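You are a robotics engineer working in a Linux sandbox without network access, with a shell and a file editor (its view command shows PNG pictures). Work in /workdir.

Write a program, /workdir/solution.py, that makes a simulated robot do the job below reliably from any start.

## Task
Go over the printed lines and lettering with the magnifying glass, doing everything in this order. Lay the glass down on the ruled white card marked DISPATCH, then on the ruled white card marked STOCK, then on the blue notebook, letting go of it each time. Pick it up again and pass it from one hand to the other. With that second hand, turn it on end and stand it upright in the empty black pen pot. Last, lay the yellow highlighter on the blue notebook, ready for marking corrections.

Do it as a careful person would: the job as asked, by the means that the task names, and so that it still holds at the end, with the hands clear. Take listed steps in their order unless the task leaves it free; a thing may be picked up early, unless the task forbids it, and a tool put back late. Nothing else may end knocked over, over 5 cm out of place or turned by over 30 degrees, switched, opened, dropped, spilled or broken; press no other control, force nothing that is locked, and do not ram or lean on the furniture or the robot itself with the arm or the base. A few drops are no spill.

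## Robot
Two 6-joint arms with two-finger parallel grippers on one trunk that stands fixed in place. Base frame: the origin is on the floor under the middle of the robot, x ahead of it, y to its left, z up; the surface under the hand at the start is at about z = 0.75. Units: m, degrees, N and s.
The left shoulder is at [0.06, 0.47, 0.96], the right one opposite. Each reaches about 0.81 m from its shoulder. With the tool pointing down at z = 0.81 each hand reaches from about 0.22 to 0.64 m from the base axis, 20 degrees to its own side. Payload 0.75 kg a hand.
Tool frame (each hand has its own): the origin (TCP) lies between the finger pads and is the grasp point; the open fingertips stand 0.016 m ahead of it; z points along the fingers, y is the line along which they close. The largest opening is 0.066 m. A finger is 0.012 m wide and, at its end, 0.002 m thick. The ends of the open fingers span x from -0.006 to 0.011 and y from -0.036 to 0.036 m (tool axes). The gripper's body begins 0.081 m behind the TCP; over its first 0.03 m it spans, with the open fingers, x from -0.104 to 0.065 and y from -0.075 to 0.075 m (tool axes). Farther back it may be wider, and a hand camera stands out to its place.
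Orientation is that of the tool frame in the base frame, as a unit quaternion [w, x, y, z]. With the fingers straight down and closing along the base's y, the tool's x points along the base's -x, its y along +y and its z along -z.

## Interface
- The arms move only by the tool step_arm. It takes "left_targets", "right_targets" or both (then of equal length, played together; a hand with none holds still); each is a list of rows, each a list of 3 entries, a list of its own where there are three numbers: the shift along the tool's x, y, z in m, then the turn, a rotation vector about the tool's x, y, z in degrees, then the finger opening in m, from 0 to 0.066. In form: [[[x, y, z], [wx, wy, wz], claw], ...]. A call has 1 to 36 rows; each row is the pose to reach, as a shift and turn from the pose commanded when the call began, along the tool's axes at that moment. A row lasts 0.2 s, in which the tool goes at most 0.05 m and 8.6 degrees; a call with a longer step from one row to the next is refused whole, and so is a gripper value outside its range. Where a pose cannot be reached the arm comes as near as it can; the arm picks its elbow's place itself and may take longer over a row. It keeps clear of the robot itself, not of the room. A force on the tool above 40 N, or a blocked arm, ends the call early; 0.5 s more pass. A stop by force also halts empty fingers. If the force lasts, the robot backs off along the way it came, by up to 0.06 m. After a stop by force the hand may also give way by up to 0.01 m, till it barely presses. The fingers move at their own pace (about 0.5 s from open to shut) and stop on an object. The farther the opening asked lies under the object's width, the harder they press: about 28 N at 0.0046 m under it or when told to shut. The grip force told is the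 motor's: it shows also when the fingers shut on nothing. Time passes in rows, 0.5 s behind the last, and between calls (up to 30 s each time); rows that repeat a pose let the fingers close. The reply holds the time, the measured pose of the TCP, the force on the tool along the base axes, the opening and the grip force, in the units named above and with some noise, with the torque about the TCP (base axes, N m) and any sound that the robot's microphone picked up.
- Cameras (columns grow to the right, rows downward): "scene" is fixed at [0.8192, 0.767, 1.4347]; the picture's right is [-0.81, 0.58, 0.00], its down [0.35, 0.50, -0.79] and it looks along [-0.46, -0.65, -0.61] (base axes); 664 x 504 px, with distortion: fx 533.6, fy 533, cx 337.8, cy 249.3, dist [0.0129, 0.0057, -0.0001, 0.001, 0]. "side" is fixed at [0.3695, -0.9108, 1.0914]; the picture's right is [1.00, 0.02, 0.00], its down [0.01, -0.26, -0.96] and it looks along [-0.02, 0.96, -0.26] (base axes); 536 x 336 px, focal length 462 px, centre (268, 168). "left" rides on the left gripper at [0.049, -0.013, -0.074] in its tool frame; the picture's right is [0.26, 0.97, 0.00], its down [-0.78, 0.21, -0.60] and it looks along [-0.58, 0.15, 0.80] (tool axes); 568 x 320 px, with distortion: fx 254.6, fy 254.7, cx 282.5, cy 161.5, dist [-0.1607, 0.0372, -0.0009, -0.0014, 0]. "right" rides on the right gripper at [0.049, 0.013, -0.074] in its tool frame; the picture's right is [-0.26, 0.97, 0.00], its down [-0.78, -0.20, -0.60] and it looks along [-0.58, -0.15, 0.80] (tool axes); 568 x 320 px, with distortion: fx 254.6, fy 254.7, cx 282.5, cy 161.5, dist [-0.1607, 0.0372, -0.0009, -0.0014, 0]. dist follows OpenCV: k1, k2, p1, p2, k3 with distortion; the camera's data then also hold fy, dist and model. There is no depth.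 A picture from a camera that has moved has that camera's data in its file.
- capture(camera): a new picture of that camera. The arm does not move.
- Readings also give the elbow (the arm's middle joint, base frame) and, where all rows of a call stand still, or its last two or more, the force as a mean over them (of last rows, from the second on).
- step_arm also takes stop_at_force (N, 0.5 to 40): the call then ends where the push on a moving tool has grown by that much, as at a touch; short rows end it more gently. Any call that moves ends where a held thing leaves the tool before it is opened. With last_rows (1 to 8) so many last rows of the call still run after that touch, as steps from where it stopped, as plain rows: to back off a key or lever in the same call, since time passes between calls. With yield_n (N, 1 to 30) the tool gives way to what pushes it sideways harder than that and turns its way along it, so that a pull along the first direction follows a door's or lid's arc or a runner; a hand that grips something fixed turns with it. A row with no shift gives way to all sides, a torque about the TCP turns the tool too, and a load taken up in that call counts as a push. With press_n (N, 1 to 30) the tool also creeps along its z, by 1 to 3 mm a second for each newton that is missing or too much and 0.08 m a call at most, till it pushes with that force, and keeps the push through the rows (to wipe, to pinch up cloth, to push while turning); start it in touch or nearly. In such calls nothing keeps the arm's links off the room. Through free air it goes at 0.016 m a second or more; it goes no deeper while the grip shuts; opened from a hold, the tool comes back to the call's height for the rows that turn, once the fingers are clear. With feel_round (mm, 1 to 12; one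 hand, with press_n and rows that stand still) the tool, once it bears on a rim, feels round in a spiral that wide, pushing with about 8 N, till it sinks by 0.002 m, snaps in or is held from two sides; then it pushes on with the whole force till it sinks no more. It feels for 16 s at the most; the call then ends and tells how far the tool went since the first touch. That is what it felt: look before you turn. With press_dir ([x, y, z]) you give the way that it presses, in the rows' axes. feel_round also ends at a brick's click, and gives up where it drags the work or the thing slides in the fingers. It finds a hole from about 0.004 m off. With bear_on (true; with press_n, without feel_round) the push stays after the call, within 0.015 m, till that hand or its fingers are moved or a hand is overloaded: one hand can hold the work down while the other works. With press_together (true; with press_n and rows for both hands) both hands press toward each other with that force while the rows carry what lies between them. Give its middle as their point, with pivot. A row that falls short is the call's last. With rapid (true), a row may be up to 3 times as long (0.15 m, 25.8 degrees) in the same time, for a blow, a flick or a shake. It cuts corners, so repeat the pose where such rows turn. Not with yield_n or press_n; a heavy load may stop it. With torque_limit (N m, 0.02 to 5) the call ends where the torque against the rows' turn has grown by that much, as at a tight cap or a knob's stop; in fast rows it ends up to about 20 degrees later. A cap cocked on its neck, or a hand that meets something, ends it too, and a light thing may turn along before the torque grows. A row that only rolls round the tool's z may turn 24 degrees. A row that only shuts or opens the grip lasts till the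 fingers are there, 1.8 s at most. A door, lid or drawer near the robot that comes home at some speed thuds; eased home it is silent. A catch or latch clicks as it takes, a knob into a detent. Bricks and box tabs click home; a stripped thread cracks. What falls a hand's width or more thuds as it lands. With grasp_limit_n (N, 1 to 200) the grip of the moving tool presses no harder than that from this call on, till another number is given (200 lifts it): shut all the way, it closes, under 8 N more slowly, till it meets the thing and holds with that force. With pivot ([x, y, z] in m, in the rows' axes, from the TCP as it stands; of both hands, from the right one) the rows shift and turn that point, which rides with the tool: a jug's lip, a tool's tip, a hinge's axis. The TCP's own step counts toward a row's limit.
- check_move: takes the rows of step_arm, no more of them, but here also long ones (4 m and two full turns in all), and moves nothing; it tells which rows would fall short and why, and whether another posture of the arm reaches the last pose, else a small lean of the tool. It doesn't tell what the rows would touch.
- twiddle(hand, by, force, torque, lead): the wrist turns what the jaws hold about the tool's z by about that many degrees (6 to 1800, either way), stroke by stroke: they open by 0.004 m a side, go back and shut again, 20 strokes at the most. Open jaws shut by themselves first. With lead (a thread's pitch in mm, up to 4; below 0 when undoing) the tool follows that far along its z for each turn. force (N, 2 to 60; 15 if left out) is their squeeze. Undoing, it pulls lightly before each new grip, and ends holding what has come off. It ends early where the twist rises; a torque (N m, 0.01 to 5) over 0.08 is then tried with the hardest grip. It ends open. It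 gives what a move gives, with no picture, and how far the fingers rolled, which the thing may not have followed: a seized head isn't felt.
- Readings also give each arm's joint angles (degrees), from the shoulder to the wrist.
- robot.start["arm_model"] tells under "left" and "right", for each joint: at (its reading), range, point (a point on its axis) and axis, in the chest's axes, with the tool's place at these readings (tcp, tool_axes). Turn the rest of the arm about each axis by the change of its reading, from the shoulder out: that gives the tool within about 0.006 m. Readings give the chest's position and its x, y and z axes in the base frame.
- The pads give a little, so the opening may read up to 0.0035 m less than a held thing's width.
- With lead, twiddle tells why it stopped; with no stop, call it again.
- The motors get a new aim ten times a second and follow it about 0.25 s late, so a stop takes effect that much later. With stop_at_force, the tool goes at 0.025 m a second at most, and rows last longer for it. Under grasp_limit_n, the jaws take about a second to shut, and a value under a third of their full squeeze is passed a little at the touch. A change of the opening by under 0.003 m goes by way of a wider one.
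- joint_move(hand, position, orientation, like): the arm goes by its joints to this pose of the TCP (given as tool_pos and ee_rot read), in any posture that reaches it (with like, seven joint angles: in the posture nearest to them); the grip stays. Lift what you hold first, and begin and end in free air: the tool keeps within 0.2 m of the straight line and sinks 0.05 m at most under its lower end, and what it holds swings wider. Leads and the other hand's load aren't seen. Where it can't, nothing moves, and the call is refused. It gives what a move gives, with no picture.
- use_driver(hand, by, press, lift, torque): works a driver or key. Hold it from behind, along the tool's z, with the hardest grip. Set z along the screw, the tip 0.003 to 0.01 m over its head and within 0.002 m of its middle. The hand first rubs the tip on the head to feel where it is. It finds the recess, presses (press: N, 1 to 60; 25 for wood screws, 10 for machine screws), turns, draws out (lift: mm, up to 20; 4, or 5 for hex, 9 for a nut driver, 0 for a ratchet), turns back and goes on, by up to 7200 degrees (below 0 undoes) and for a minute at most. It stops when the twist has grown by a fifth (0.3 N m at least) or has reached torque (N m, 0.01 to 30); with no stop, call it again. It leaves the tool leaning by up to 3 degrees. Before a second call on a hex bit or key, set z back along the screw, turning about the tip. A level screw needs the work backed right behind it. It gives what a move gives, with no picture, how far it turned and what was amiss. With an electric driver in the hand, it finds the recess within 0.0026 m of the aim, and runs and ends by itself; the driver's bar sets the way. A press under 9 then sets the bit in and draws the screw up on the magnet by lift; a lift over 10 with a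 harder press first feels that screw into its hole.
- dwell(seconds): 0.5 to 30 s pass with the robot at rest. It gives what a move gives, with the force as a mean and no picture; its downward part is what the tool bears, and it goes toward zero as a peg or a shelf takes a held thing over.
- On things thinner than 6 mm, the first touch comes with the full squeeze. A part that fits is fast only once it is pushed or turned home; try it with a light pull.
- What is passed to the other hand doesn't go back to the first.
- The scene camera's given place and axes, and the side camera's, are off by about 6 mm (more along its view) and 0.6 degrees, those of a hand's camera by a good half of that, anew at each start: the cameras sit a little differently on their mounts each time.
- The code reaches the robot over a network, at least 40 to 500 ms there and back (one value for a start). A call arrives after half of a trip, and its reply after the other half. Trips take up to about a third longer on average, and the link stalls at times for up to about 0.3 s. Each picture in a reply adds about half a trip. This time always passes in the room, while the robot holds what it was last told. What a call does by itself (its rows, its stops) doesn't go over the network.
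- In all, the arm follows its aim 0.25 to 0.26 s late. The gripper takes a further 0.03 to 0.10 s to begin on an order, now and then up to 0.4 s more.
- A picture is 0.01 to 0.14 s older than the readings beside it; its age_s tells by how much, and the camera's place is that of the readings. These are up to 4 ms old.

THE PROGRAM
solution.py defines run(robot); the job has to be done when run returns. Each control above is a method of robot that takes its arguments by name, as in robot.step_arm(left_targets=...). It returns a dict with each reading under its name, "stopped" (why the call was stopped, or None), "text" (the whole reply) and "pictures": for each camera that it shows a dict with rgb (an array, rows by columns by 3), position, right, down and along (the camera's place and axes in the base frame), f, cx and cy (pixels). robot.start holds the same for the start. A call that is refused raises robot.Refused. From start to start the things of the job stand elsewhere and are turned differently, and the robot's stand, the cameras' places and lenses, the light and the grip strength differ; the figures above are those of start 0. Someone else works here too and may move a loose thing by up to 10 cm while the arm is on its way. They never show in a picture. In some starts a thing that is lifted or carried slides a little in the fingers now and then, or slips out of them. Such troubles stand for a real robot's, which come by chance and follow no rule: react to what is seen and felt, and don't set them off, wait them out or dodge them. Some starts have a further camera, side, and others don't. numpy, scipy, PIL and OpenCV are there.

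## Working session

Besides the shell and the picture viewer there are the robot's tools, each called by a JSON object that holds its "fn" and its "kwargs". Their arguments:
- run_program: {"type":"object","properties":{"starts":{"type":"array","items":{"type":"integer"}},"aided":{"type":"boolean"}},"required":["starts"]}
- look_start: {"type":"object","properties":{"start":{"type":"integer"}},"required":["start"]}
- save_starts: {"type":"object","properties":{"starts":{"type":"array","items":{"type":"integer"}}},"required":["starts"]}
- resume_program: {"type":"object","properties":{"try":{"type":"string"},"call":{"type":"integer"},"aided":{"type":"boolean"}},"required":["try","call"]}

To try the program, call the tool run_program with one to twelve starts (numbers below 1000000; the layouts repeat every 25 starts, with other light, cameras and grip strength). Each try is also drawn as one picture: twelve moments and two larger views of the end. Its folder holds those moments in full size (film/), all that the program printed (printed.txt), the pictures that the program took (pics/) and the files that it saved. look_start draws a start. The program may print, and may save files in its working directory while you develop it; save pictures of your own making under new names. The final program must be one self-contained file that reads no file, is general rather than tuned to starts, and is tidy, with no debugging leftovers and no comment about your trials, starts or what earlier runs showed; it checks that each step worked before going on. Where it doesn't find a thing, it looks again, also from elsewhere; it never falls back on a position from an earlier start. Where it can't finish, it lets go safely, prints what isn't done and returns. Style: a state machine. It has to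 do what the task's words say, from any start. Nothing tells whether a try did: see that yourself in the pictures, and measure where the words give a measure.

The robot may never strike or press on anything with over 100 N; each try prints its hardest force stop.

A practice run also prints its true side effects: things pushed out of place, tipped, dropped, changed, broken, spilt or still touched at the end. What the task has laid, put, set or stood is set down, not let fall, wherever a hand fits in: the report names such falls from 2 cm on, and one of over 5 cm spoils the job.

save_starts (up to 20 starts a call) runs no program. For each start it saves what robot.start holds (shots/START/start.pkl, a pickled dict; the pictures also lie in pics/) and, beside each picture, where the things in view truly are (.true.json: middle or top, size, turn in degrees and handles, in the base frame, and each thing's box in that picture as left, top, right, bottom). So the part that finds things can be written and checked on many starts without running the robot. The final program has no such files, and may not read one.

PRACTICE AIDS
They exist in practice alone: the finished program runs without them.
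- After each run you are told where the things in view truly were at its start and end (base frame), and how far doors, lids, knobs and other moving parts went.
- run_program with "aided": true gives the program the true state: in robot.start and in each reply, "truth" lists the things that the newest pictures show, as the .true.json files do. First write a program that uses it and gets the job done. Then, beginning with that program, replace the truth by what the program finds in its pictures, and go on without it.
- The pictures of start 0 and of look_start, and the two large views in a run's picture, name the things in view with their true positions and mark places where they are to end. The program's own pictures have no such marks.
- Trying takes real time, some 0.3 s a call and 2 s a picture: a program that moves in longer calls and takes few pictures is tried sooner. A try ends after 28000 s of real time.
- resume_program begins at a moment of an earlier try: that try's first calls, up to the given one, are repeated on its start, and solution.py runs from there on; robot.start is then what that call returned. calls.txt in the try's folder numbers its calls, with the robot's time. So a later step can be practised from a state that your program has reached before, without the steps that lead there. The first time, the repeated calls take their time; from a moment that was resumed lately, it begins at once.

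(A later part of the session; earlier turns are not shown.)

```bash
cd /workdir; ls; ls dev parts; wc -l parts/*.py dev/main.py; cat solution.py; cat dev/wrap.py; cat dev/sm.sh
```

```text
dev
parts
pics
runs
shots
solution.py
start0
view
dev:
__pycache__
arm0.py
build.sh
dims.py
fing.py
fit0.py
fit1.py
geo.py
m1.py
magview.py
main.py
off.py
pnp.py
rv.py
sm.sh
stub.py
t1.py
t10.py
t11.py
t12.py
t13.py
t14.py
t15.py
t2.py
t3.py
t4.py
t5.py
t6.py
t7.py
t8.py
t9.py
tc.py
tc2.py
tplan.py
truth.py
wrap.py

parts:
10_base.py
20_view.py
30_calib.py
40_arm.py
45_shape.py
50_desk.py
60_plan.py
70_job.py
   172 parts/10_base.py
   259 parts/20_view.py
   160 parts/30_calib.py
   176 parts/40_arm.py
   129 parts/45_shape.py
   207 parts/50_desk.py
   298 parts/60_plan.py
   428 parts/70_job.py
  1829 dev/main.py
  3658 total
import sys; sys.path.insert(0,'/workdir/dev')
import wrap
def run(robot): wrap.go(robot)
import sys,time,pickle,copy,traceback,builtins
import main as M
from main import *
np.set_printoptions(suppress=True,linewidth=200,precision=1)
TN={'dispatch':'dispatch card','stock':'index card','notebook':'notebook','glass':'magnifying glass','pot':'pen pot','marker':'highlighter'}
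def log(*a):
    with open('log.txt','a') as f: builtins.print(*a,file=f)
class Spy:
    def __init__(s,robot): s.r=robot; s.start=robot.start; s.Refused=robot.Refused; s.truth={}; s.n=0; s.t=0; s.see(robot.start)
    def see(s,r):
        s.t=r.get('time',s.t)
        s.fresh={t['name']:t for t in r.get('truth',[])} if r.get('pictures') else {}
        for n,t in s.fresh.items():
            o=s.truth.get(n)
            if o and n!='magnifying glass' and 'staples' not in n and not (n=='highlighter' and max(t['centre'][2],o['centre'][2])>0.79) and 'centre' in t and np.linalg.norm(np.subtract(o['centre'],t['centre']))>0.004: log('   ! moved',n,o['centre'],o.get('yaw'),'->',t['centre'],t.get('yaw'))
            s.truth[n]=t
    def __getattr__(s,k):
        f=getattr(s.r,k)
        def g(**kw):
            r=f(**kw); s.n+=1; s.see(r); tx=r.get('text','')
            with open('texts.txt','a') as fh: builtins.print(s.n,k,tx.replace('\n',' | '),file=fh)
            if r.get('stopped'): log('   stop:',s.n,r['stopped'][:150])
            for w in ('short','heard','ound:','thud','reach'):
                if w in tx: i=tx.find(w); log('   text:',s.n,tx[max(0,i-60):i+140].replace('\n',' ')); break
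            return r
        return g
def tframe(name,t):
    if t is None: return None
    c=np.array(t['centre'])
    if name=='pot': return lying(c[0],c[1],0,0.75)
    if name=='glass' and 'handles' in t and t['tilt']>3:
        x=unit(c-np.array(t['handles'][0])); y=unit(np.cross((0,0,1),x)); return pose(np.c_[x,y,np.cross(x,y)],c)
    return lying(c[0],c[1],np.radians(t['yaw']+(90 if name=='notebook' else 0)),c[2])
def ferr(name,f,t):
    if f is None or t is None: return None
    g=tframe(name,t)
    return np.r_[(f[:3,3]-g[:3,3])*1000,np.degrees(wrapped(yaw_of(f)-yaw_of(g),2*np.pi if name=='glass' else np.pi))]
def go(robot,cheat=(),record=True,patch=None):
    spy=Spy(robot); rec=[]; M.print=lambda *a:(log('PRINT',*a),builtins.print(*a))
    job=Job(spy); desk=job.desk; look0=desk.look; cur=['']
    def look(cam,landmarks=True):
        v=look0(cam,landmarks); v.truth=dict(spy.truth); v.fresh=set(spy.fresh); v.state=cur[0]; v.done=job.done
        v.loads={s:(a.load and tuple(a.load),a.tool,a.opening,a.reading) for s,a in job.arms.items()}; v.known={n:desk.frame(n) for n in TN}
        rec.append(v)
        for o in rec[:-4]: o.grains={}
        log('   look',len(rec)-1,cam,''.join(sorted(n[0] for n in v.landmarks))); return v
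    desk.look=look
    def bias():
        if not hasattr(spy,'__dict__') or 'b' not in spy.__dict__: spy.b=np.mean([ferr(n,desk.frame(n),spy.truth[TN[n]])[:3] for n in('dispatch','stock')],0)/1000
        return spy.b
    def sbias():
        try: return bias()
        except Exception: return np.zeros(3)
    find0=desk.find; held0=desk.find_held; pot0=desk.find_in_pot
    def find(name,views,*a,**kw):
        f=find0(name,views,*a,**kw); t=spy.truth.get(TN[name]); log('   find',name,None if f is None else f[:3,3]*1000,'err',ferr(name,f,t),'' if t is None else (t['centre'],t.get('tilt')) if f is None or t.get('tilt',0)>3 else ''); return f
    def herr(f):
        t=spy.truth.get(TN['glass'])
        if f is None or t is None: return None
        g=shifted(tframe('glass',t),sbias()); e=np.array([apply(f,(x,0,0))-apply(g,(x,0,0)) for x in (-GLASS_HALF,RING_AT)])*1000
        return f'tip {e[0]} ring {e[1]} tilt {t["tilt"]}'
    def find_held(arm,views,*a):
        p=arm.tool@arm.load.frame; f=held0(arm,views,*a); log('   held prior',herr(p),'| fit',herr(f),'w',arm.opening); return f
    def find_in_pot(views):
        f=pot0(views); log('   inpot',herr(f)); return f
    desk.find=find; desk.find_held=find_held; desk.find_in_pot=find_in_pot
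    for name in [n for n,f in vars(Job).items() if n in 'survey locate choose_grip grasp carry lay check_laid present take turn_on_end aim stand check_stood recover finish give_up put_back final_check'.split()]:
        def wrapf(f,name):
            def g():
                cur[0]=name; log(f'{name} done={job.done} call={spy.n} t={spy.t:.0f} cpu={time.process_time():.0f}')
                r=f()
                if name=='survey':
                    log('   cal',*[f"{n} {ferr(n,desk.frame(n),spy.truth.get(TN[n]))}" for n in ('dispatch','stock','notebook')],'tab',round(desk.table,4),*[np.degrees(job.calibration.offsets(s)) for s in job.arms]); sbias()
                if name=='choose_grip' and job.grip: log('   grip',job.grip.side,job.grip.tool[:3,2]*100,round(job.grip.tool[1,1]),job.stops)
                return r
            return g
        setattr(job,name,wrapf(getattr(job,name),name))
    for a in job.arms.values():
        def hook(a):
            l0=a.lower; c0=a.set_claw; s0=a.send; tr=[]
            def send(p):
                try: s0(p)
                finally:
                    with open('trace.txt','a') as fh: builtins.print(spy.n,a.side,len(p),'cmd',p[-1][:3,3]*1000,'lag',(p[-1]-a.measured)[:3,3]*1000,np.degrees(turn_vector(p[-1][:3,:3]@a.measured[:3,:3].T)),'q',np.degrees(a.reading),'qc',np.degrees(a.kin.solve(p[-1],a.bend)[0]-a.reading),'w',a.opening,file=fh)
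                tr.append((a.tool[2,3],a.support/1000))
            a.send=send
            j0=a.jump
            def jump(t,q):
                r=j0(t,q)
                if not r: log('   text: jump refused',a.side,np.degrees(a.reading),np.degrees(q))
                return r
            a.jump=jump
            def lower(target,*x,**k):
                tr.clear(); r=l0(target,*x,**k); log('   lower',a.side,' '.join(f'{(z-target[2,3])*1000:.1f}/{u*1000:.0f}' for z,u in tr),'err',(a.tool-target)[:3,3]*1000,round(np.degrees(gap(a.tool,target)[1]),1),'q',np.degrees(a.reading).round().astype(int)); return r
            def claw(o,*x,**k):
                w=a.opening; c0(o,*x,**k)
                if o==0 or w<0.03 and o<0.04: log('   claw',a.side,w,'->',a.opening)
            a.lower=lower; a.set_claw=claw
        hook(a)
    if patch: patch(job,spy)
    try: job.run()
    except Exception: log(traceback.format_exc()); builtins.print('CRASH')
    finally:
        log('end call',spy.n,'t',spy.t,'cpu',round(time.process_time()))
        if record:
            out=[]
            for v in rec:
                v=copy.copy(v); v.arm=None; v.rgb=v.rgb.astype(np.uint8); v.clear=v.clear.astype(np.uint8)
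                for k in [k for k in vars(v) if k in('grain','grains','slopes','cache')]: setattr(v,k,None)
                out.append(v)
            pickle.dump(dict(views=out,mean=job.calibration.mean,start={k:x for k,x in robot.start.items() if k!='pictures'}),open('views.pkl','wb'))
#!/bin/sh
# brief summary of runs with a prefix
for d in /workdir/runs/$1_start*; do echo "== $(basename $d) $(tail -1 $d/log.txt)"; grep -E "PRINT|Traceback|Error|! moved|stop:|text:|None" $d/log.txt | grep -v "job is done" | cut -c1-170; done
```

```bash
cd /workdir; cat parts/10_base.py parts/40_arm.py
```

```text
"""Go over two cards and a notebook with a magnifying glass, stand it in the pen pot, lay out the highlighter.

The arms' readings are some degrees off, so the program first calibrates both arms and the scene camera on the
cards and the notebook, whose sizes it knows.  The job itself is a state machine (class Job): every state looks
before it moves, looks again afterwards, and names the state that is to follow.
"""
import itertools
import math
from collections import namedtuple

import cv2
import numpy as np
from scipy.spatial.transform import Rotation

TABLE = 0.75
DESK = (0.14, 0.86, -0.52, 0.62)        # x and y range in which things are looked for
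SHELF_FRONT, SHELF_TOP = 0.21, 0.89     # the robot's own stand
FULL_OPENING = 0.066
FINGERTIP = 0.016                       # how far the fingertips stand ahead of the TCP
FINGER_EDGES = (-0.006, 0.011)          # and how far they span along the tool's x

CARD_SIZE = (0.127, 0.076)
BOOK_SIZE, BOOK_HEIGHT = (0.210, 0.148), 0.0125
POT_RADIUS, POT_HEIGHT, POT_FLOOR = 0.04, 0.098, 0.004
MARKER_LENGTH, MARKER_RADIUS = 0.122, 0.0085

# The glass's frame: origin in its middle, x from the handle to the lens, z along the lens's normal.
GLASS_HALF, GLASS_HEIGHT = 0.095, 0.009
RING_AT, RING_RADIUS = 0.0535, 0.0415


# ---------------------------------------------------------------------------------------------------- geometry

def pose(rotation=None, position=(0, 0, 0)):
    result = np.eye(4)
    if rotation is not None:
        result[:3, :3] = rotation
    result[:3, 3] = position
    return result


def inverse(frame):
    return pose(frame[:3, :3].T, -frame[:3, :3].T @ frame[:3, 3])


def squared(frame):
    """The frame with its axes made exactly square to each other."""
    u, _, vt = np.linalg.svd(frame[:3, :3])
    return pose(u @ vt, frame[:3, 3])


def apply(frame, points):
    return np.asarray(points, float) @ frame[:3, :3].T + frame[:3, 3]


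def shifted(frame, shift):
    return pose(frame[:3, :3], frame[:3, 3] + shift)


def raised(frame, height):
    return shifted(frame, (0, 0, height))


def backed(frame, distance):
    """The tool drawn back along its own axis."""
    return shifted(frame, -distance * frame[:3, 2])


def turn(vector):
    return cv2.Rodrigues(np.array(vector, float))[0]


def turn_vector(rotation):
    return Rotation.from_matrix(rotation).as_rotvec()


def turn_y(angle):
    c, s = math.cos(angle), math.sin(angle)
    return np.array([[c, 0, s], [0, 1, 0], [-s, 0, c]])


def turn_z(angle):
    c, s = math.cos(angle), math.sin(angle)
    return np.array([[c, -s, 0], [s, c, 0], [0, 0, 1]])


def pointing(heading, lean=0.0):
    """Tool orientation with the fingers down and leaning toward the heading, which the hand camera faces."""
    return turn_z(heading) @ turn_y(math.pi - lean)


def lying(x, y, yaw, z):
    return pose(turn_z(yaw), (x, y, z))


def yaw_of(frame):
    return math.atan2(frame[1, 0], frame[0, 0])


def wrapped(angle, period=2 * math.pi):
    return (angle + period / 2) % period - period / 2


def apart(a, b):
    """Level distance between two frames."""
    return math.hypot(a[0, 3] - b[0, 3], a[1, 3] - b[1, 3])


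def unit(vectors):
    return vectors / (np.linalg.norm(vectors, axis=-1, keepdims=True) + 1e-12)


def grid(*axes):
    return np.array(list(itertools.product(*axes)), float)


JOINTS = [0, 1, 3, 4, 5, 6]             # the third of the seven joint readings is a dummy


class Kinematics:
    """Waist, shoulder, elbow and a spherical wrist, measured off the arm model."""

    def __init__(self, start, side):
        model = start["arm_model"][side]
        chest = np.array(start["chest position"])
        points = np.array(model["point"]) + chest
        at = np.radians(model["at"])
        self.limits = np.radians(model["range"])[JOINTS]
        self.sense = math.copysign(1, model["axis"][0][2])
        self.shoulder = points[1]
        rise = turn_z(self.sense * at[0]).T @ (points[3] - points[1])
        self.upper = np.linalg.norm(rise)
        self.crook = math.atan2(rise[0], rise[2]) - at[1]
        self.fore = np.linalg.norm(points[5] - points[3])
        self.hand = np.linalg.norm(model["tcp"] + chest - points[5])

    def chain(self, q):
        """Elbow, wrist and tool frame."""
        waist = turn_z(self.sense * q[0])
        elbow = self.shoulder + self.upper * (waist @ turn_y(q[1] + self.crook))[:, 2]
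        forearm = waist @ turn_y(q[1] + q[2])
        wrist = elbow + self.fore * forearm[:, 2]
        tool = forearm @ turn_z(self.sense * q[3]) @ turn_y(q[4]) @ turn_z(self.sense * q[5])
        return elbow, wrist, pose(tool, wrist + self.hand * tool[:, 2])

    def forward(self, q):
        return self.chain(q)[2]

    def solve(self, tool, bend=1):
        """Joint angles with the wrist bent down (1) or up (-1), and the reach left over (below 0: it falls short)."""
        to_wrist = tool[:3, 3] - self.hand * tool[:3, 2] - self.shoulder
        span = math.sqrt(to_wrist @ to_wrist)
        a, b = self.upper, self.fore
        spare = a + b - 0.006 - span
        span = min(max(span, 0.1), a + b - 0.006)
        waist = math.atan2(to_wrist[1], to_wrist[0])
        upper = (math.atan2(math.hypot(to_wrist[0], to_wrist[1]), to_wrist[2])
                 - math.acos((a * a + span * span - b * b) / (2 * a * span)))
        fore = upper + math.pi - math.acos((a * a + b * b - span * span) / (2 * a * b))
        m = (turn_z(waist) @ turn_y(fore)).T @ tool[:3, :3]
        q = np.array([self.sense * waist, upper - self.crook, fore - upper + self.crook,
                      self.sense * math.atan2(bend * m[1, 2], bend * m[0, 2]),
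                      bend * math.acos(min(1.0, max(-1.0, m[2, 2]))),
                      self.sense * math.atan2(bend * m[2, 1], -bend * m[2, 0])])
        return q, spare

    def margin(self, q):
        """Angle to the nearest joint limit."""
        return min((q - self.limits[:, 0]).min(), (self.limits[:, 1] - q).min())

    def bearing(self, point):
        return math.atan2(point[1] - self.shoulder[1], point[0] - self.shoulder[0])


# ---------------------------------------------------------------------------------------------------- arms

class Setback(Exception):
    """A step did not work; the job goes on by way of its recovery state."""


class Lost(Setback):
    """A thing is not to be seen where it should be."""


class Dropped(Setback):
    def __init__(self, name, side, frame):
        super().__init__(f"the {name} slipped out of the {side} hand")
        self.name, self.frame = name, frame


Load = namedtuple("Load", "name frame")     # what a hand holds, and its frame in the tool's
LIFTING_LAG = np.radians((0, 2.4, 1.1, 0, 0, 0))    # how far the joints stay behind while they lift the arm


class Arm:
    """One arm, moved in true poses: the calibrated offsets and the lag of the soft joints are allowed for."""

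    def __init__(self, robot, side, calibration):
        self.robot, self.side, self.calibration = robot, side, calibration
        self.kin = Kinematics(robot.start, side)
        self.note(robot.start)
        self.command = self.measured
        self.in_step = False                # whether self.command is known to be what the robot was told
        self.claw = FULL_OPENING
        self.load = None

    def note(self, reply):
        w, x, y, z = reply[self.side + "_ee_rot"]
        self.measured = pose(Rotation.from_quat((x, y, z, w)).as_matrix(), reply[self.side + "_tool_pos"])
        self.reading = np.radians(reply[self.side + "_joint angles"])[JOINTS]
        self.opening = reply[self.side + "_grip_width"]
        self.support = reply[self.side + "_contact_force"][2]

    @property
    def joints(self):
        return self.reading + self.calibration.offsets(self.side)

    @property
    def tool(self):
        return self.kin.forward(self.joints) @ inverse(self.kin.forward(self.reading)) @ self.measured

    @property
    def bend(self):
        return 1 if self.reading[4] >= 0 else -1

    def posture(self, tool, bend=1):
        """The joint readings at which the tool truly has that pose, and the reach left over."""
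        q, spare = self.kin.solve(tool, bend)
        return q - self.calibration.offsets(self.side), spare

    def send(self, poses):
        """Play commanded poses, and check that the tool got there and still holds its load."""
        for first in range(0, len(poses), 20):
            before, lag = self.command, self.command[:3, 3] - self.measured[:3, 3]
            steps = [inverse(before) @ frame for frame in poses[first:first + 20]]
            rows = [[step[:3, 3].tolist(), np.degrees(turn_vector(step[:3, :3])).tolist(), self.claw] for step in steps]
            reply = self.robot.step_arm(**{self.side + "_targets": rows})
            self.note(reply)
            self.command = squared(before @ steps[-1])
            distance, angle = gap(self.command, self.measured)
            failure = reply["stopped"] or ("it fell short" if distance > 0.07 or angle > 0.22 else None)
            if failure:
                self.command, self.in_step = shifted(self.measured, lag), False
            self.check(failure)

    def check(self, failure=None):
        if self.load and self.opening < 0.003:
            load, self.load = self.load, None
            raise Dropped(load.name, self.side, self.tool @ load.frame)
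        if failure:
            raise Setback(f"the {self.side} arm did not get there: {failure}")

    def jump(self, tool, q):
        """Go to an absolute pose by the joints, in the posture nearest to q; returns whether the robot found a way."""
        x, y, z, w = Rotation.from_matrix(tool[:3, :3]).as_quat()
        try:
            reply = self.robot.joint_move(hand=self.side, position=tool[:3, 3].tolist(), orientation=[w, x, y, z],
                                          like=np.degrees(np.insert(q, 2, 0)).tolist())
        except self.robot.Refused:
            return False
        self.note(reply)
        self.command, self.in_step = (self.measured, False) if reply["stopped"] else (tool, True)
        self.check(reply["stopped"])
        return True

    def swing(self, goal):
        """Go to a posture along a straight line in the joints, leading those that lift the arm by their friction."""
        if not self.in_step:
            self.jump(self.measured, self.reading)
        lead = np.where(np.abs(goal - self.reading) < 0.02, 0.5, goal < self.reading) * LIFTING_LAG
        line = np.linspace(self.reading, goal, 25)[1:] - lead
        if np.abs(line[:, 4]).min() < 0.15 and self.jump(self.kin.forward(line[-1]), line[-1]):
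            return                      # rows are only the second choice where the wrist is straight
        pace = (0.026, 0.10) if self.load else (0.04, 0.125)
        self.send(paced([self.command] + [self.kin.forward(q) for q in line], *pace))

    def reach(self, target, pace=0.015):
        """Go straight to a true pose near by, commanding as far beyond it as the tool now lags."""
        nominal = self.kin.forward(self.posture(target, self.bend)[0])
        goal = pose(self.command[:3, :3] @ self.measured[:3, :3].T @ nominal[:3, :3],
                    nominal[:3, 3] + self.command[:3, 3] - self.measured[:3, 3])
        self.send(paced([self.command, goal], pace, 0.07))

    def settle(self, target, tolerance=0.002):
        for _ in range(4):
            distance, angle = gap(self.tool, target)
            if distance < tolerance and angle < 0.02:
                break
            self.reach(target)

    def back_off(self, distance):
        self.reach(within_reach(self.kin, backed(self.tool, distance), self.bend))

    def rise(self, z):
        for _ in range(2):
            tool = self.tool
            if tool[2, 3] < z - 0.008:
                self.reach(within_reach(self.kin, raised(tool, z - tool[2, 3]), self.bend))

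    def lower(self, target):
        """Come down on a pose in short steps; returns how far above it the tool came to rest.

        A touch shows as a tool that stays while the upward force grows beyond what friction gives in free air.
        """
        friction = 6.0
        for _ in range(24):
            above = self.tool[2, 3] - target[2, 3]
            if above < 0.001:
                break
            step = min(0.016, above - 0.005) if above > 0.009 else above
            self.reach(raised(target, above - step), 0.006)
            sunk = above - (self.tool[2, 3] - target[2, 3])
            if sunk > 0.8 * step and step > 0.004:
                friction = min(max(friction, self.support), friction + 2)
            elif self.support > friction + 4.5:
                self.send([raised(self.command, np.clip(self.measured[2, 3] - self.command[2, 3] + 0.002, 0.003, 0.01))])
                break
        return self.tool[2, 3] - target[2, 3]

    def set_claw(self, opening, rows=3):
        """Move the fingers evenly, with the tool at rest."""
        openings, self.claw = np.linspace(self.opening, opening, rows + 1)[1:], opening
        still = [[[0, 0, 0], [0, 0, 0], float(np.clip(value, 0, FULL_OPENING))] for value in (*openings, opening)]
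        self.note(self.robot.step_arm(**{self.side + "_targets": still}))


def gap(a, b):
    """Distance and angle between two poses."""
    return np.linalg.norm(a[:3, 3] - b[:3, 3]), np.linalg.norm(turn_vector(a[:3, :3].T @ b[:3, :3]))


def paced(poses, distance, angle):
    """Evenly spaced poses along a path, no farther from each other than that distance and angle."""
    lengths = [max(d / distance, a / angle, 1e-6) for d, a in map(gap, poses, poses[1:])]
    marks = np.r_[0, np.cumsum(lengths)]
    result = []
    for at in np.interp(np.linspace(0, marks[-1], math.ceil(marks[-1]) + 1)[1:], marks, np.arange(len(marks))):
        index = min(int(at), len(poses) - 2)
        step = inverse(poses[index]) @ poses[index + 1]
        result.append(poses[index] @ pose(turn((at - index) * turn_vector(step[:3, :3])), (at - index) * step[:3, 3]))
    return result


def within_reach(kin, tool, bend):
    """The pose, drawn in toward the shoulder if the arm would have to stretch fully."""
    spare = kin.solve(tool, bend)[1]
    inward = unit((kin.shoulder - tool[:3, 3]) * (1, 1, 0))
    return shifted(tool, 1.2 * max(0.008 - spare, 0) * inward)
```

```bash
cd /workdir; cat parts/70_job.py
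```

```text
# ---------------------------------------------------------------------------------------------------- the job

Step = namedtuple("Step", "thing target words")
STEPS = (Step("glass", "dispatch", "laying the magnifying glass on the DISPATCH card"),
         Step("glass", "stock", "laying the magnifying glass on the STOCK card"),
         Step("glass", "notebook", "laying the magnifying glass on the notebook"),
         Step("glass", "pot", "passing the magnifying glass to the other hand and standing it in the pen pot"),
         Step("marker", "notebook", "laying the highlighter on the notebook"))

# Hand poses for a look round, and for an arm that waits: x, y, z, heading, lean.
ROUNDS = {"left": ((0.37, 0.36, 1.02, -10, -10), (0.39, 0.38, 0.99, -85, -10), (0.53, 0.27, 0.98, -150, -5),
                   (0.43, 0.12, 0.98, -100, -15), (0.32, 0.20, 0.96, -30, 5), (0.41, 0.12, 0.98, 55, -10)),
          "right": ((0.36, -0.06, 0.99, 70, -5), (0.40, -0.32, 0.99, 95, -10), (0.52, -0.22, 0.98, 160, -10),
                    (0.31, -0.22, 0.97, 20, -15), (0.40, -0.08, 0.97, -90, -15))}
PARKED = {"left": (0.36, 0.52, 1.04, 0, 0), "right": (0.33, -0.42, 1.04, 0, 0)}
GRIP_WIDTHS = {"glass": (0.0105, 0.0225), "marker": (0.011, 0.021), "ring": (0.005, 0.02)}
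ON_TARGET = {"dispatch": 0.028, "stock": 0.028, "notebook": 0.04}       # from the target's middle
SLIDES = np.linspace(-0.02, 0.02, 11)   # how far the glass may have slid between the pads
MOST_SETBACKS = 9                       # in one step


def hand_pose(x, y, z, heading, lean):
    return pose(pointing(math.radians(heading), math.radians(lean)), (x, y, z))


class Job:
    """The state machine.  Each state is a method that returns the next state, or None at the end."""

    def __init__(self, robot):
        self.robot = robot
        self.calibration = Calibration()
        self.arms = {side: Arm(robot, side, self.calibration) for side in ("left", "right")}
        self.left, self.right = self.arms.values()
        self.desk = Desk(robot, self.arms, self.calibration)
        self.planner = Planner(self.arms, self.desk)
        self.done = 0                   # how many of the steps
        self.passed = False             # whether the glass has changed hands
        self.surveys = 0
        self.setbacks = [0] * (len(STEPS) + 1)
        self.trouble = None             # the latest setback
        self.doubted = None             # where the hand's camera last failed to confirm a thing
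        self.outlooks = []              # from where the right hand has watched the pot
        self.grip = self.stops = self.plan = self.overview = None

    def run(self):
        state = self.survey
        while state:
            try:
                state = state()
            except (Setback, self.robot.Refused) as trouble:
                print(f"Setback: {trouble}")
                self.trouble = trouble
                self.setbacks[self.done] += 1
                if isinstance(trouble, Dropped):
                    self.desk.frames[trouble.name] = self.desk.laid(trouble.name, *trouble.frame[:2, 3], yaw_of(trouble.frame))
                state = self.recover if self.setbacks[self.done] <= MOST_SETBACKS else self.give_up

    @property
    def step(self):
        return STEPS[self.done]

    @property
    def last_grips(self):
        """The grips with which the thing is to be picked up after its last stop."""
        return [] if self.step.thing == "marker" else standing_grips() if self.passed else passing_grips()

    @property
    def going_on(self):
        """The state that comes next, going by what the hands hold."""
        if self.done == len(STEPS):
            return self.finish
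        if not (self.left.load or self.right.load):
            return self.locate
        return self.carry if self.stops else self.turn_on_end if self.passed else self.present

    # Moves and looks that the states share.

    def travel(self, arm, goal):
        for q in self.planner.route(arm, goal):
            arm.swing(q)

    def park(self, arm):
        goal = arm.posture(hand_pose(*PARKED[arm.side]))[0]
        if np.abs(goal - arm.reading).max() > 0.15:
            self.travel(arm, goal)

    def take_turn(self, side):
        """The arm that is to work, with the other one out of its way."""
        self.park(self.left if side == "right" else self.right)
        return self.arms[side]

    def hover(self, arm, tool, bend=1):
        self.travel(arm, arm.posture(raised(tool, HOVER), bend)[0])

    @staticmethod
    def close_on(arm, name):
        arm.set_claw(0.0, 5)
        if not GRIP_WIDTHS[name][0] < arm.opening < GRIP_WIDTHS[name][1]:
            raise Setback(f"the {arm.side} hand closed to {arm.opening:.3f} m, which is not the {name}")

    @staticmethod
    def let_go(arm, opening=GRIP_OPENING):
        arm.load = None
        arm.set_claw(arm.opening + 0.006, 2)
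        arm.set_claw(opening, 4)

    def glance(self):
        """A picture of the whole desk, which also keeps track of the pot."""
        view = self.desk.look("scene")
        self.desk.find("pot", [view], 0.13)
        return view

    def view_point(self, point, distance=0.27, unlike=()):
        """A picture of a point from whichever empty hand gets the better look."""
        options = {side: self.planner.vantage(arm, point, distance, unlike) for side, arm in self.arms.items()
                   if not arm.load}
        busy = min(options, key=lambda side: np.linalg.norm(self.arms[side].tool[:3, 3] - point))
        side = min(options, key=lambda side: options[side][0] + (side != busy))
        if options[side][0] >= OUT_OF_THE_QUESTION:
            return self.desk.look("scene")
        self.travel(self.take_turn(side), options[side][1])
        return self.desk.look(side)

    def sight(self, name, landmark=None):
        """Look at a thing, and at the landmark under it, from other sides and farther off until they are seen."""
        if self.desk.frame(name) is None:
            raise Lost(f"the {name} has not been found yet")
        views, eyes = [], []
        for distance in (0.27, 0.31, 0.35):
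            views.append(self.view_point(self.desk.frame(name)[:3, 3], distance, eyes))
            eyes.append(views[-1].eye)
            if len(eyes) > 1:
                views.append(self.glance())
            frame = self.desk.find(name, views)
            if frame is not None and (landmark is None or any(landmark in view.landmarks for view in views)):
                return frame
        raise Lost(f"the {name if frame is None else landmark} is not to be seen")

    def look_round(self, arm):
        """Pictures from all round one side of the desk; each survey takes them from somewhat other places."""
        twist, height = 25 * (0, 1, -1)[self.surveys % 3], 0.03 * (self.surveys % 2)
        for x, y, z, heading, lean in ROUNDS[arm.side]:
            tools = [hand_pose(x, y, z + height + lift, heading + twist, lean) for lift in (0, 0.04, 0.08)]
            tools = [tool for tool in tools if self.planner.strain(arm, tool) < 6]
            if tools:
                self.travel(arm, arm.posture(tools[0])[0])
                yield self.desk.look(arm.side)

    def read_cards(self, views):
        """Go and look closely at the white rectangles that could not be read, until both cards are known."""
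        unread = sorted((sighting for view in views for sighting in view.unread), key=lambda item: -item[0])
        closer = []
        for _, frame in unread:
            cards = [self.desk.frame(name) for name in ("dispatch", "stock") if name in self.calibration.known]
            if len(cards) == 2 or len(closer) == 6:
                break
            eyes = [view.eye for place, view in closer if apart(place, frame) < 0.05]
            if len(eyes) < 2 and all(apart(card, frame) > 0.05 for card in cards):
                closer.append((frame, self.view_point(frame[:3, 3], 0.27, eyes)))
        return [view for _, view in closer]

    def watch_pot(self):
        """Find the pot with all cameras; returns the pictures that show it from the side."""
        views = [self.desk.look(camera, landmarks=False) for camera in ("left", "right", "scene")]
        if self.desk.find("pot", views, 0.15) is None:
            raise Lost("the pot is not to be seen")
        return views[1:]

    def take_outlook(self):
        """Put the right hand where it sees the pot and what is above it, each time in a new place."""
        point = self.desk.frame("pot")[:3, 3] + (0, 0, 0.12)
        self.travel(self.right, self.planner.outlook(self.right, point, self.outlooks))
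        self.outlooks.append(self.right.tool[:3, 3])

    # The states.

    def survey(self):
        """Look round with every camera that is free, which calibrates them, and find the things."""
        views = [self.desk.look("scene")]
        for side in ("right", "left"):
            if not self.arms[side].load:
                views += self.look_round(self.take_turn(side))
        views.append(self.desk.look("scene"))
        self.surveys += 1
        for view in views:
            self.calibration.place(view)
        self.desk.find("pot", views)
        views += self.read_cards(views)
        for name in ("glass", "marker"):
            if all(arm.load is None or arm.load.name != name for arm in self.arms.values()):
                self.desk.find(name, views)
        missing = [name for name in (*Calibration.SIZES, "pot") if self.desk.frame(name) is None]
        if missing:
            raise Lost("not found: " + ", ".join(missing))
        if not (self.left.load or self.right.load):
            self.desk.map_clutter(views)
        return self.going_on

    def locate(self):
        self.sight(self.step.thing)
        return self.choose_grip

    def choose_grip(self):
        """Plan for the whole way ahead; if no grip leads to the next stop, go by way of a free spot on the desk."""
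        name = self.step.thing
        stops = [step.target for step in STEPS[self.done:] if step.thing == name and step.target != "pot"]
        sides = ("left",) if self.passed and name == "glass" else ("left", "right")
        for self.stops in (stops, ["desk"] + stops):
            self.grip = self.planner.grip(name, self.desk.frame(name), self.stops, self.last_grips, sides)
            if self.grip:
                return self.grasp
        raise Setback(f"no hand can get a grip on the {name}")

    def grasp(self):
        name, arm = self.step.thing, self.take_turn(self.grip.side)
        arm.set_claw(GRIP_OPENING, 1)
        planned = self.desk.frame(name)
        self.hover(arm, planned @ self.grip.tool)
        frame = self.desk.find(name, [self.desk.look(arm.side)], 0.13)
        if frame is None or not alike(frame, planned):
            if self.doubted is None or not alike(self.doubted, planned):
                self.doubted = planned
                raise Setback(f"the {name} is no longer seen where it was")
            frame = self.desk.frames[name] = planned
        above = arm.lower(frame @ self.grip.tool)
        if above > 0.025:
            raise Setback("the fingers came down on something")
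        self.close_on(arm, name)
        held = inverse(arm.tool) @ raised(frame, max(above - TIP_CLEARANCE, 0))
        held[1, 3] = 0.0
        arm.load = Load(name, held)
        arm.rise(arm.tool[2, 3] + HOVER)
        for landmark, size in Calibration.SIZES.items():
            if covers(self.desk.frame(landmark), size, frame[:3, 3]):
                self.calibration.loosen(landmark)
        return self.going_on

    def carry(self):
        arm, target = self.take_turn(self.grip.side), self.stops[0]
        name, grip = arm.load.name, self.grip._replace(tool=inverse(arm.load.frame))
        expected = {key: self.desk.frame(key) for key in (target, "pot") if key != "desk"}
        frame = self.planner.placement(grip, self.planner.worth(name, self.stops, self.last_grips), arm.reading)[1]
        if frame is None:
            if target == "desk":
                raise Setback(f"the {arm.side} hand finds no place for the {name}")
            self.stops = ["desk"] + self.stops
            return self.carry
        self.hover(arm, frame @ grip.tool)
        self.desk.look(arm.side)
        self.glance()
        moved = [key for key, place in expected.items() if apart(place, self.desk.frame(key)) > 0.012]
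        if moved:
            raise Setback(f"the {moved[0]} has been moved")
        self.desk.frames[name] = frame
        return self.lay

    def lay(self):
        arm = self.arms[self.grip.side]
        frame = self.desk.frame(arm.load.name)
        tool = frame @ inverse(arm.load.frame)
        self.planner.tried.append(frame)
        self.calibration.loosen(self.stops[0])
        if arm.lower(tool) > 0.012:
            raise Setback(f"the {arm.load.name} met something on the way down")
        self.let_go(arm)
        arm.rise(tool[2, 3] + HOVER)
        return self.check_laid

    def check_laid(self):
        name, target = self.step.thing, self.stops[0]
        if target == "desk":
            return self.locate
        if apart(self.sight(name, target), self.desk.frame(target)) > ON_TARGET[target]:
            raise Setback(f"the {name} does not lie in the middle of the {target}")
        self.done += 1
        self.planner.tried.clear()
        return self.choose_grip if name == "glass" else self.finish

    def present(self):
        """The right hand holds the glass out level, and the left comes to look at its ring."""
        self.take_turn("right")
        self.plan = self.planner.passing(self.right.load.frame)
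        if self.plan is None:
            self.stops = ["desk"]
            raise Setback("with this grip the glass can't be passed and stood in the pot")
        tool = self.plan.glass @ inverse(self.right.load.frame)
        self.travel(self.right, self.right.posture(tool)[0])
        self.right.settle(tool, 0.006)
        self.overview = self.desk.look("scene", landmarks=False)
        self.left.set_claw(FULL_OPENING, 1)
        self.travel(self.left, self.left.posture(self.plan.glass @ self.plan.taker @ STAND_OFF, -1)[0])
        return self.take

    def take(self):
        """The left hand takes the ring between its fingers; only then the right lets go of the handle."""
        left, right = self.left, self.right
        for _ in range(3):
            views = [self.desk.look(side, landmarks=False) for side in self.arms]
            glass = self.desk.find_held(right, views + [self.overview])
            if glass is None:
                raise Setback("the glass is not to be seen in the right hand")
            if gap(glass, self.plan.glass)[1] < 0.17:
                break
            right.settle(self.plan.glass @ inverse(right.load.frame), 0.006)
            self.overview = self.desk.look("scene", landmarks=False)
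        else:
            self.stops = ["desk"]
            raise Setback("the glass keeps drooping")
        left.settle(backed(glass @ self.plan.taker, 0.048), 0.005)
        left.settle(glass @ self.plan.taker, 0.002)
        self.close_on(left, "ring")
        self.let_go(right)
        left.load, self.passed = Load("glass", inverse(self.plan.taker)), True
        right.back_off(0.06)
        return self.turn_on_end

    def turn_on_end(self):
        arm = self.take_turn("left")
        self.glance()
        self.plan = self.planner.standing(arm.load.frame, arm.reading)
        if self.plan.cost >= OUT_OF_THE_QUESTION:
            raise Lost("the pot is out of reach")
        tool = within_reach(arm.kin, raised(self.plan.glass, OVER_POT + 0.02) @ inverse(arm.load.frame), self.plan.bend)
        self.travel(arm, arm.posture(tool, self.plan.bend)[0])
        self.take_outlook()
        return self.aim

    def aim(self):
        """Bring the end of the handle over the pot, going by pictures that show both."""
        arm = self.left
        for _ in range(4):
            before = self.desk.frame("pot")
            views = self.watch_pot()
            shift = self.desk.frame("pot")[:3, 3] - before[:3, 3]
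            self.plan = self.plan._replace(glass=shifted(self.plan.glass, shift))
            if np.linalg.norm(shift) > 0.025:
                raise Setback("the pot has been moved")
            glass = self.desk.find_held(arm, views, SLIDES)
            if glass is None or glass[:3, 0] @ self.plan.glass[:3, 0] < math.cos(0.17):
                raise Setback("the glass does not hang as it should")
            miss = apply(self.plan.glass, (-GLASS_HALF, 0, 0)) - apply(glass, (-GLASS_HALF, 0, 0))
            if np.linalg.norm(miss[:2]) < 0.006:
                self.plan = self.plan._replace(glass=shifted(glass, miss))
                return self.stand
            arm.settle(shifted(arm.tool, miss + (0, 0, OVER_POT)), 0.003)
        raise Setback("the handle does not come to rest over the pot")

    def stand(self):
        """Lower the handle into the pot, see that it is inside, set it on the floor and let go."""
        arm, pot = self.left, self.desk.frame("pot")
        tool = self.plan.glass @ inverse(arm.load.frame)
        if arm.lower(raised(tool, 0.035)) > 0.01:
            raise Setback("the glass met the pot's rim")
        self.desk.find_held(arm, self.watch_pot())
        tip = arm.tool @ arm.load.frame @ pose(position=(-GLASS_HALF, 0, 0))
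        if apart(tip, self.desk.frame("pot")) > POT_RADIUS - 0.008:
            raise Setback("the handle is not inside the pot")
        drop = tip[2, 3] - pot[2, 3] - POT_FLOOR
        if arm.lower(raised(arm.tool, -drop - 0.01)) > 0.03:
            raise Setback("the glass did not reach the pot's floor")
        self.let_go(arm, FULL_OPENING)
        self.desk.glass_in_pot = True
        arm.back_off(0.07)
        arm.rise(self.desk.table + 0.27)
        return self.check_stood

    def check_stood(self):
        self.park(self.left)
        for _ in range(3):
            if self.desk.find_in_pot(self.watch_pot()) is not None:
                self.done += 1
                return self.locate
            self.take_outlook()
        self.desk.glass_in_pot = False
        self.desk.frames["glass"] = self.desk.laid("glass", *self.desk.frame("pot")[:2, 3], 0.0)
        raise Setback("the glass does not stand in the pot")

    def recover(self):
        """Get both hands clear of whatever they touch, and go on from where things are."""
        for arm in self.arms.values():
            arm.set_claw(arm.claw if arm.load else max(arm.claw, GRIP_OPENING))
            arm.check()
            if not arm.load and apart(arm.tool, hand_pose(*PARKED[arm.side])) > 0.05:
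                arm.back_off(0.06)
            in_pot = arm.load and self.passed and self.step.thing == "glass" and not self.stops
            arm.rise(self.desk.table + (0.31 if in_pot else 0.09))
        if self.desk.glass_in_pot and self.done < 4:
            return self.check_stood
        return self.survey if isinstance(self.trouble, Lost) else self.going_on

    def finish(self):
        """Draw both hands back, and see that the highlighter has stayed on the notebook."""
        for arm in self.arms.values():
            self.park(arm)
        marker = self.desk.find("marker", [self.desk.look("scene")], 0.13)
        if marker is not None and not covers(self.desk.frame("notebook"), BOOK_SIZE, marker[:3, 3]):
            self.done -= 1
            raise Setback("the highlighter is no longer on the notebook")
        print("The job is done.")

    def give_up(self):
        """Set down what is held, draw the hands back and say what is left undone."""
        for arm in self.arms.values():
            try:
                if arm.load:
                    self.set_down(arm)
                arm.rise(self.desk.table + 0.1)
                self.park(arm)
            except (Setback, self.robot.Refused) as trouble:
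                print(f"Setback: {trouble}")
        for step in STEPS[self.done:]:
            print(f"Not done: {step.words}.")

    def set_down(self, arm):
        tool, bend = self.planner.resting(arm) or (None, 1)
        if tool is None:
            tool = raised(arm.tool, self.desk.table + FINGERTIP - arm.tool[2, 3])
        else:
            self.hover(arm, tool, bend)
        arm.lower(tool)
        self.let_go(arm)
        arm.back_off(0.06)


def run(robot):
    Job(robot).run()
```

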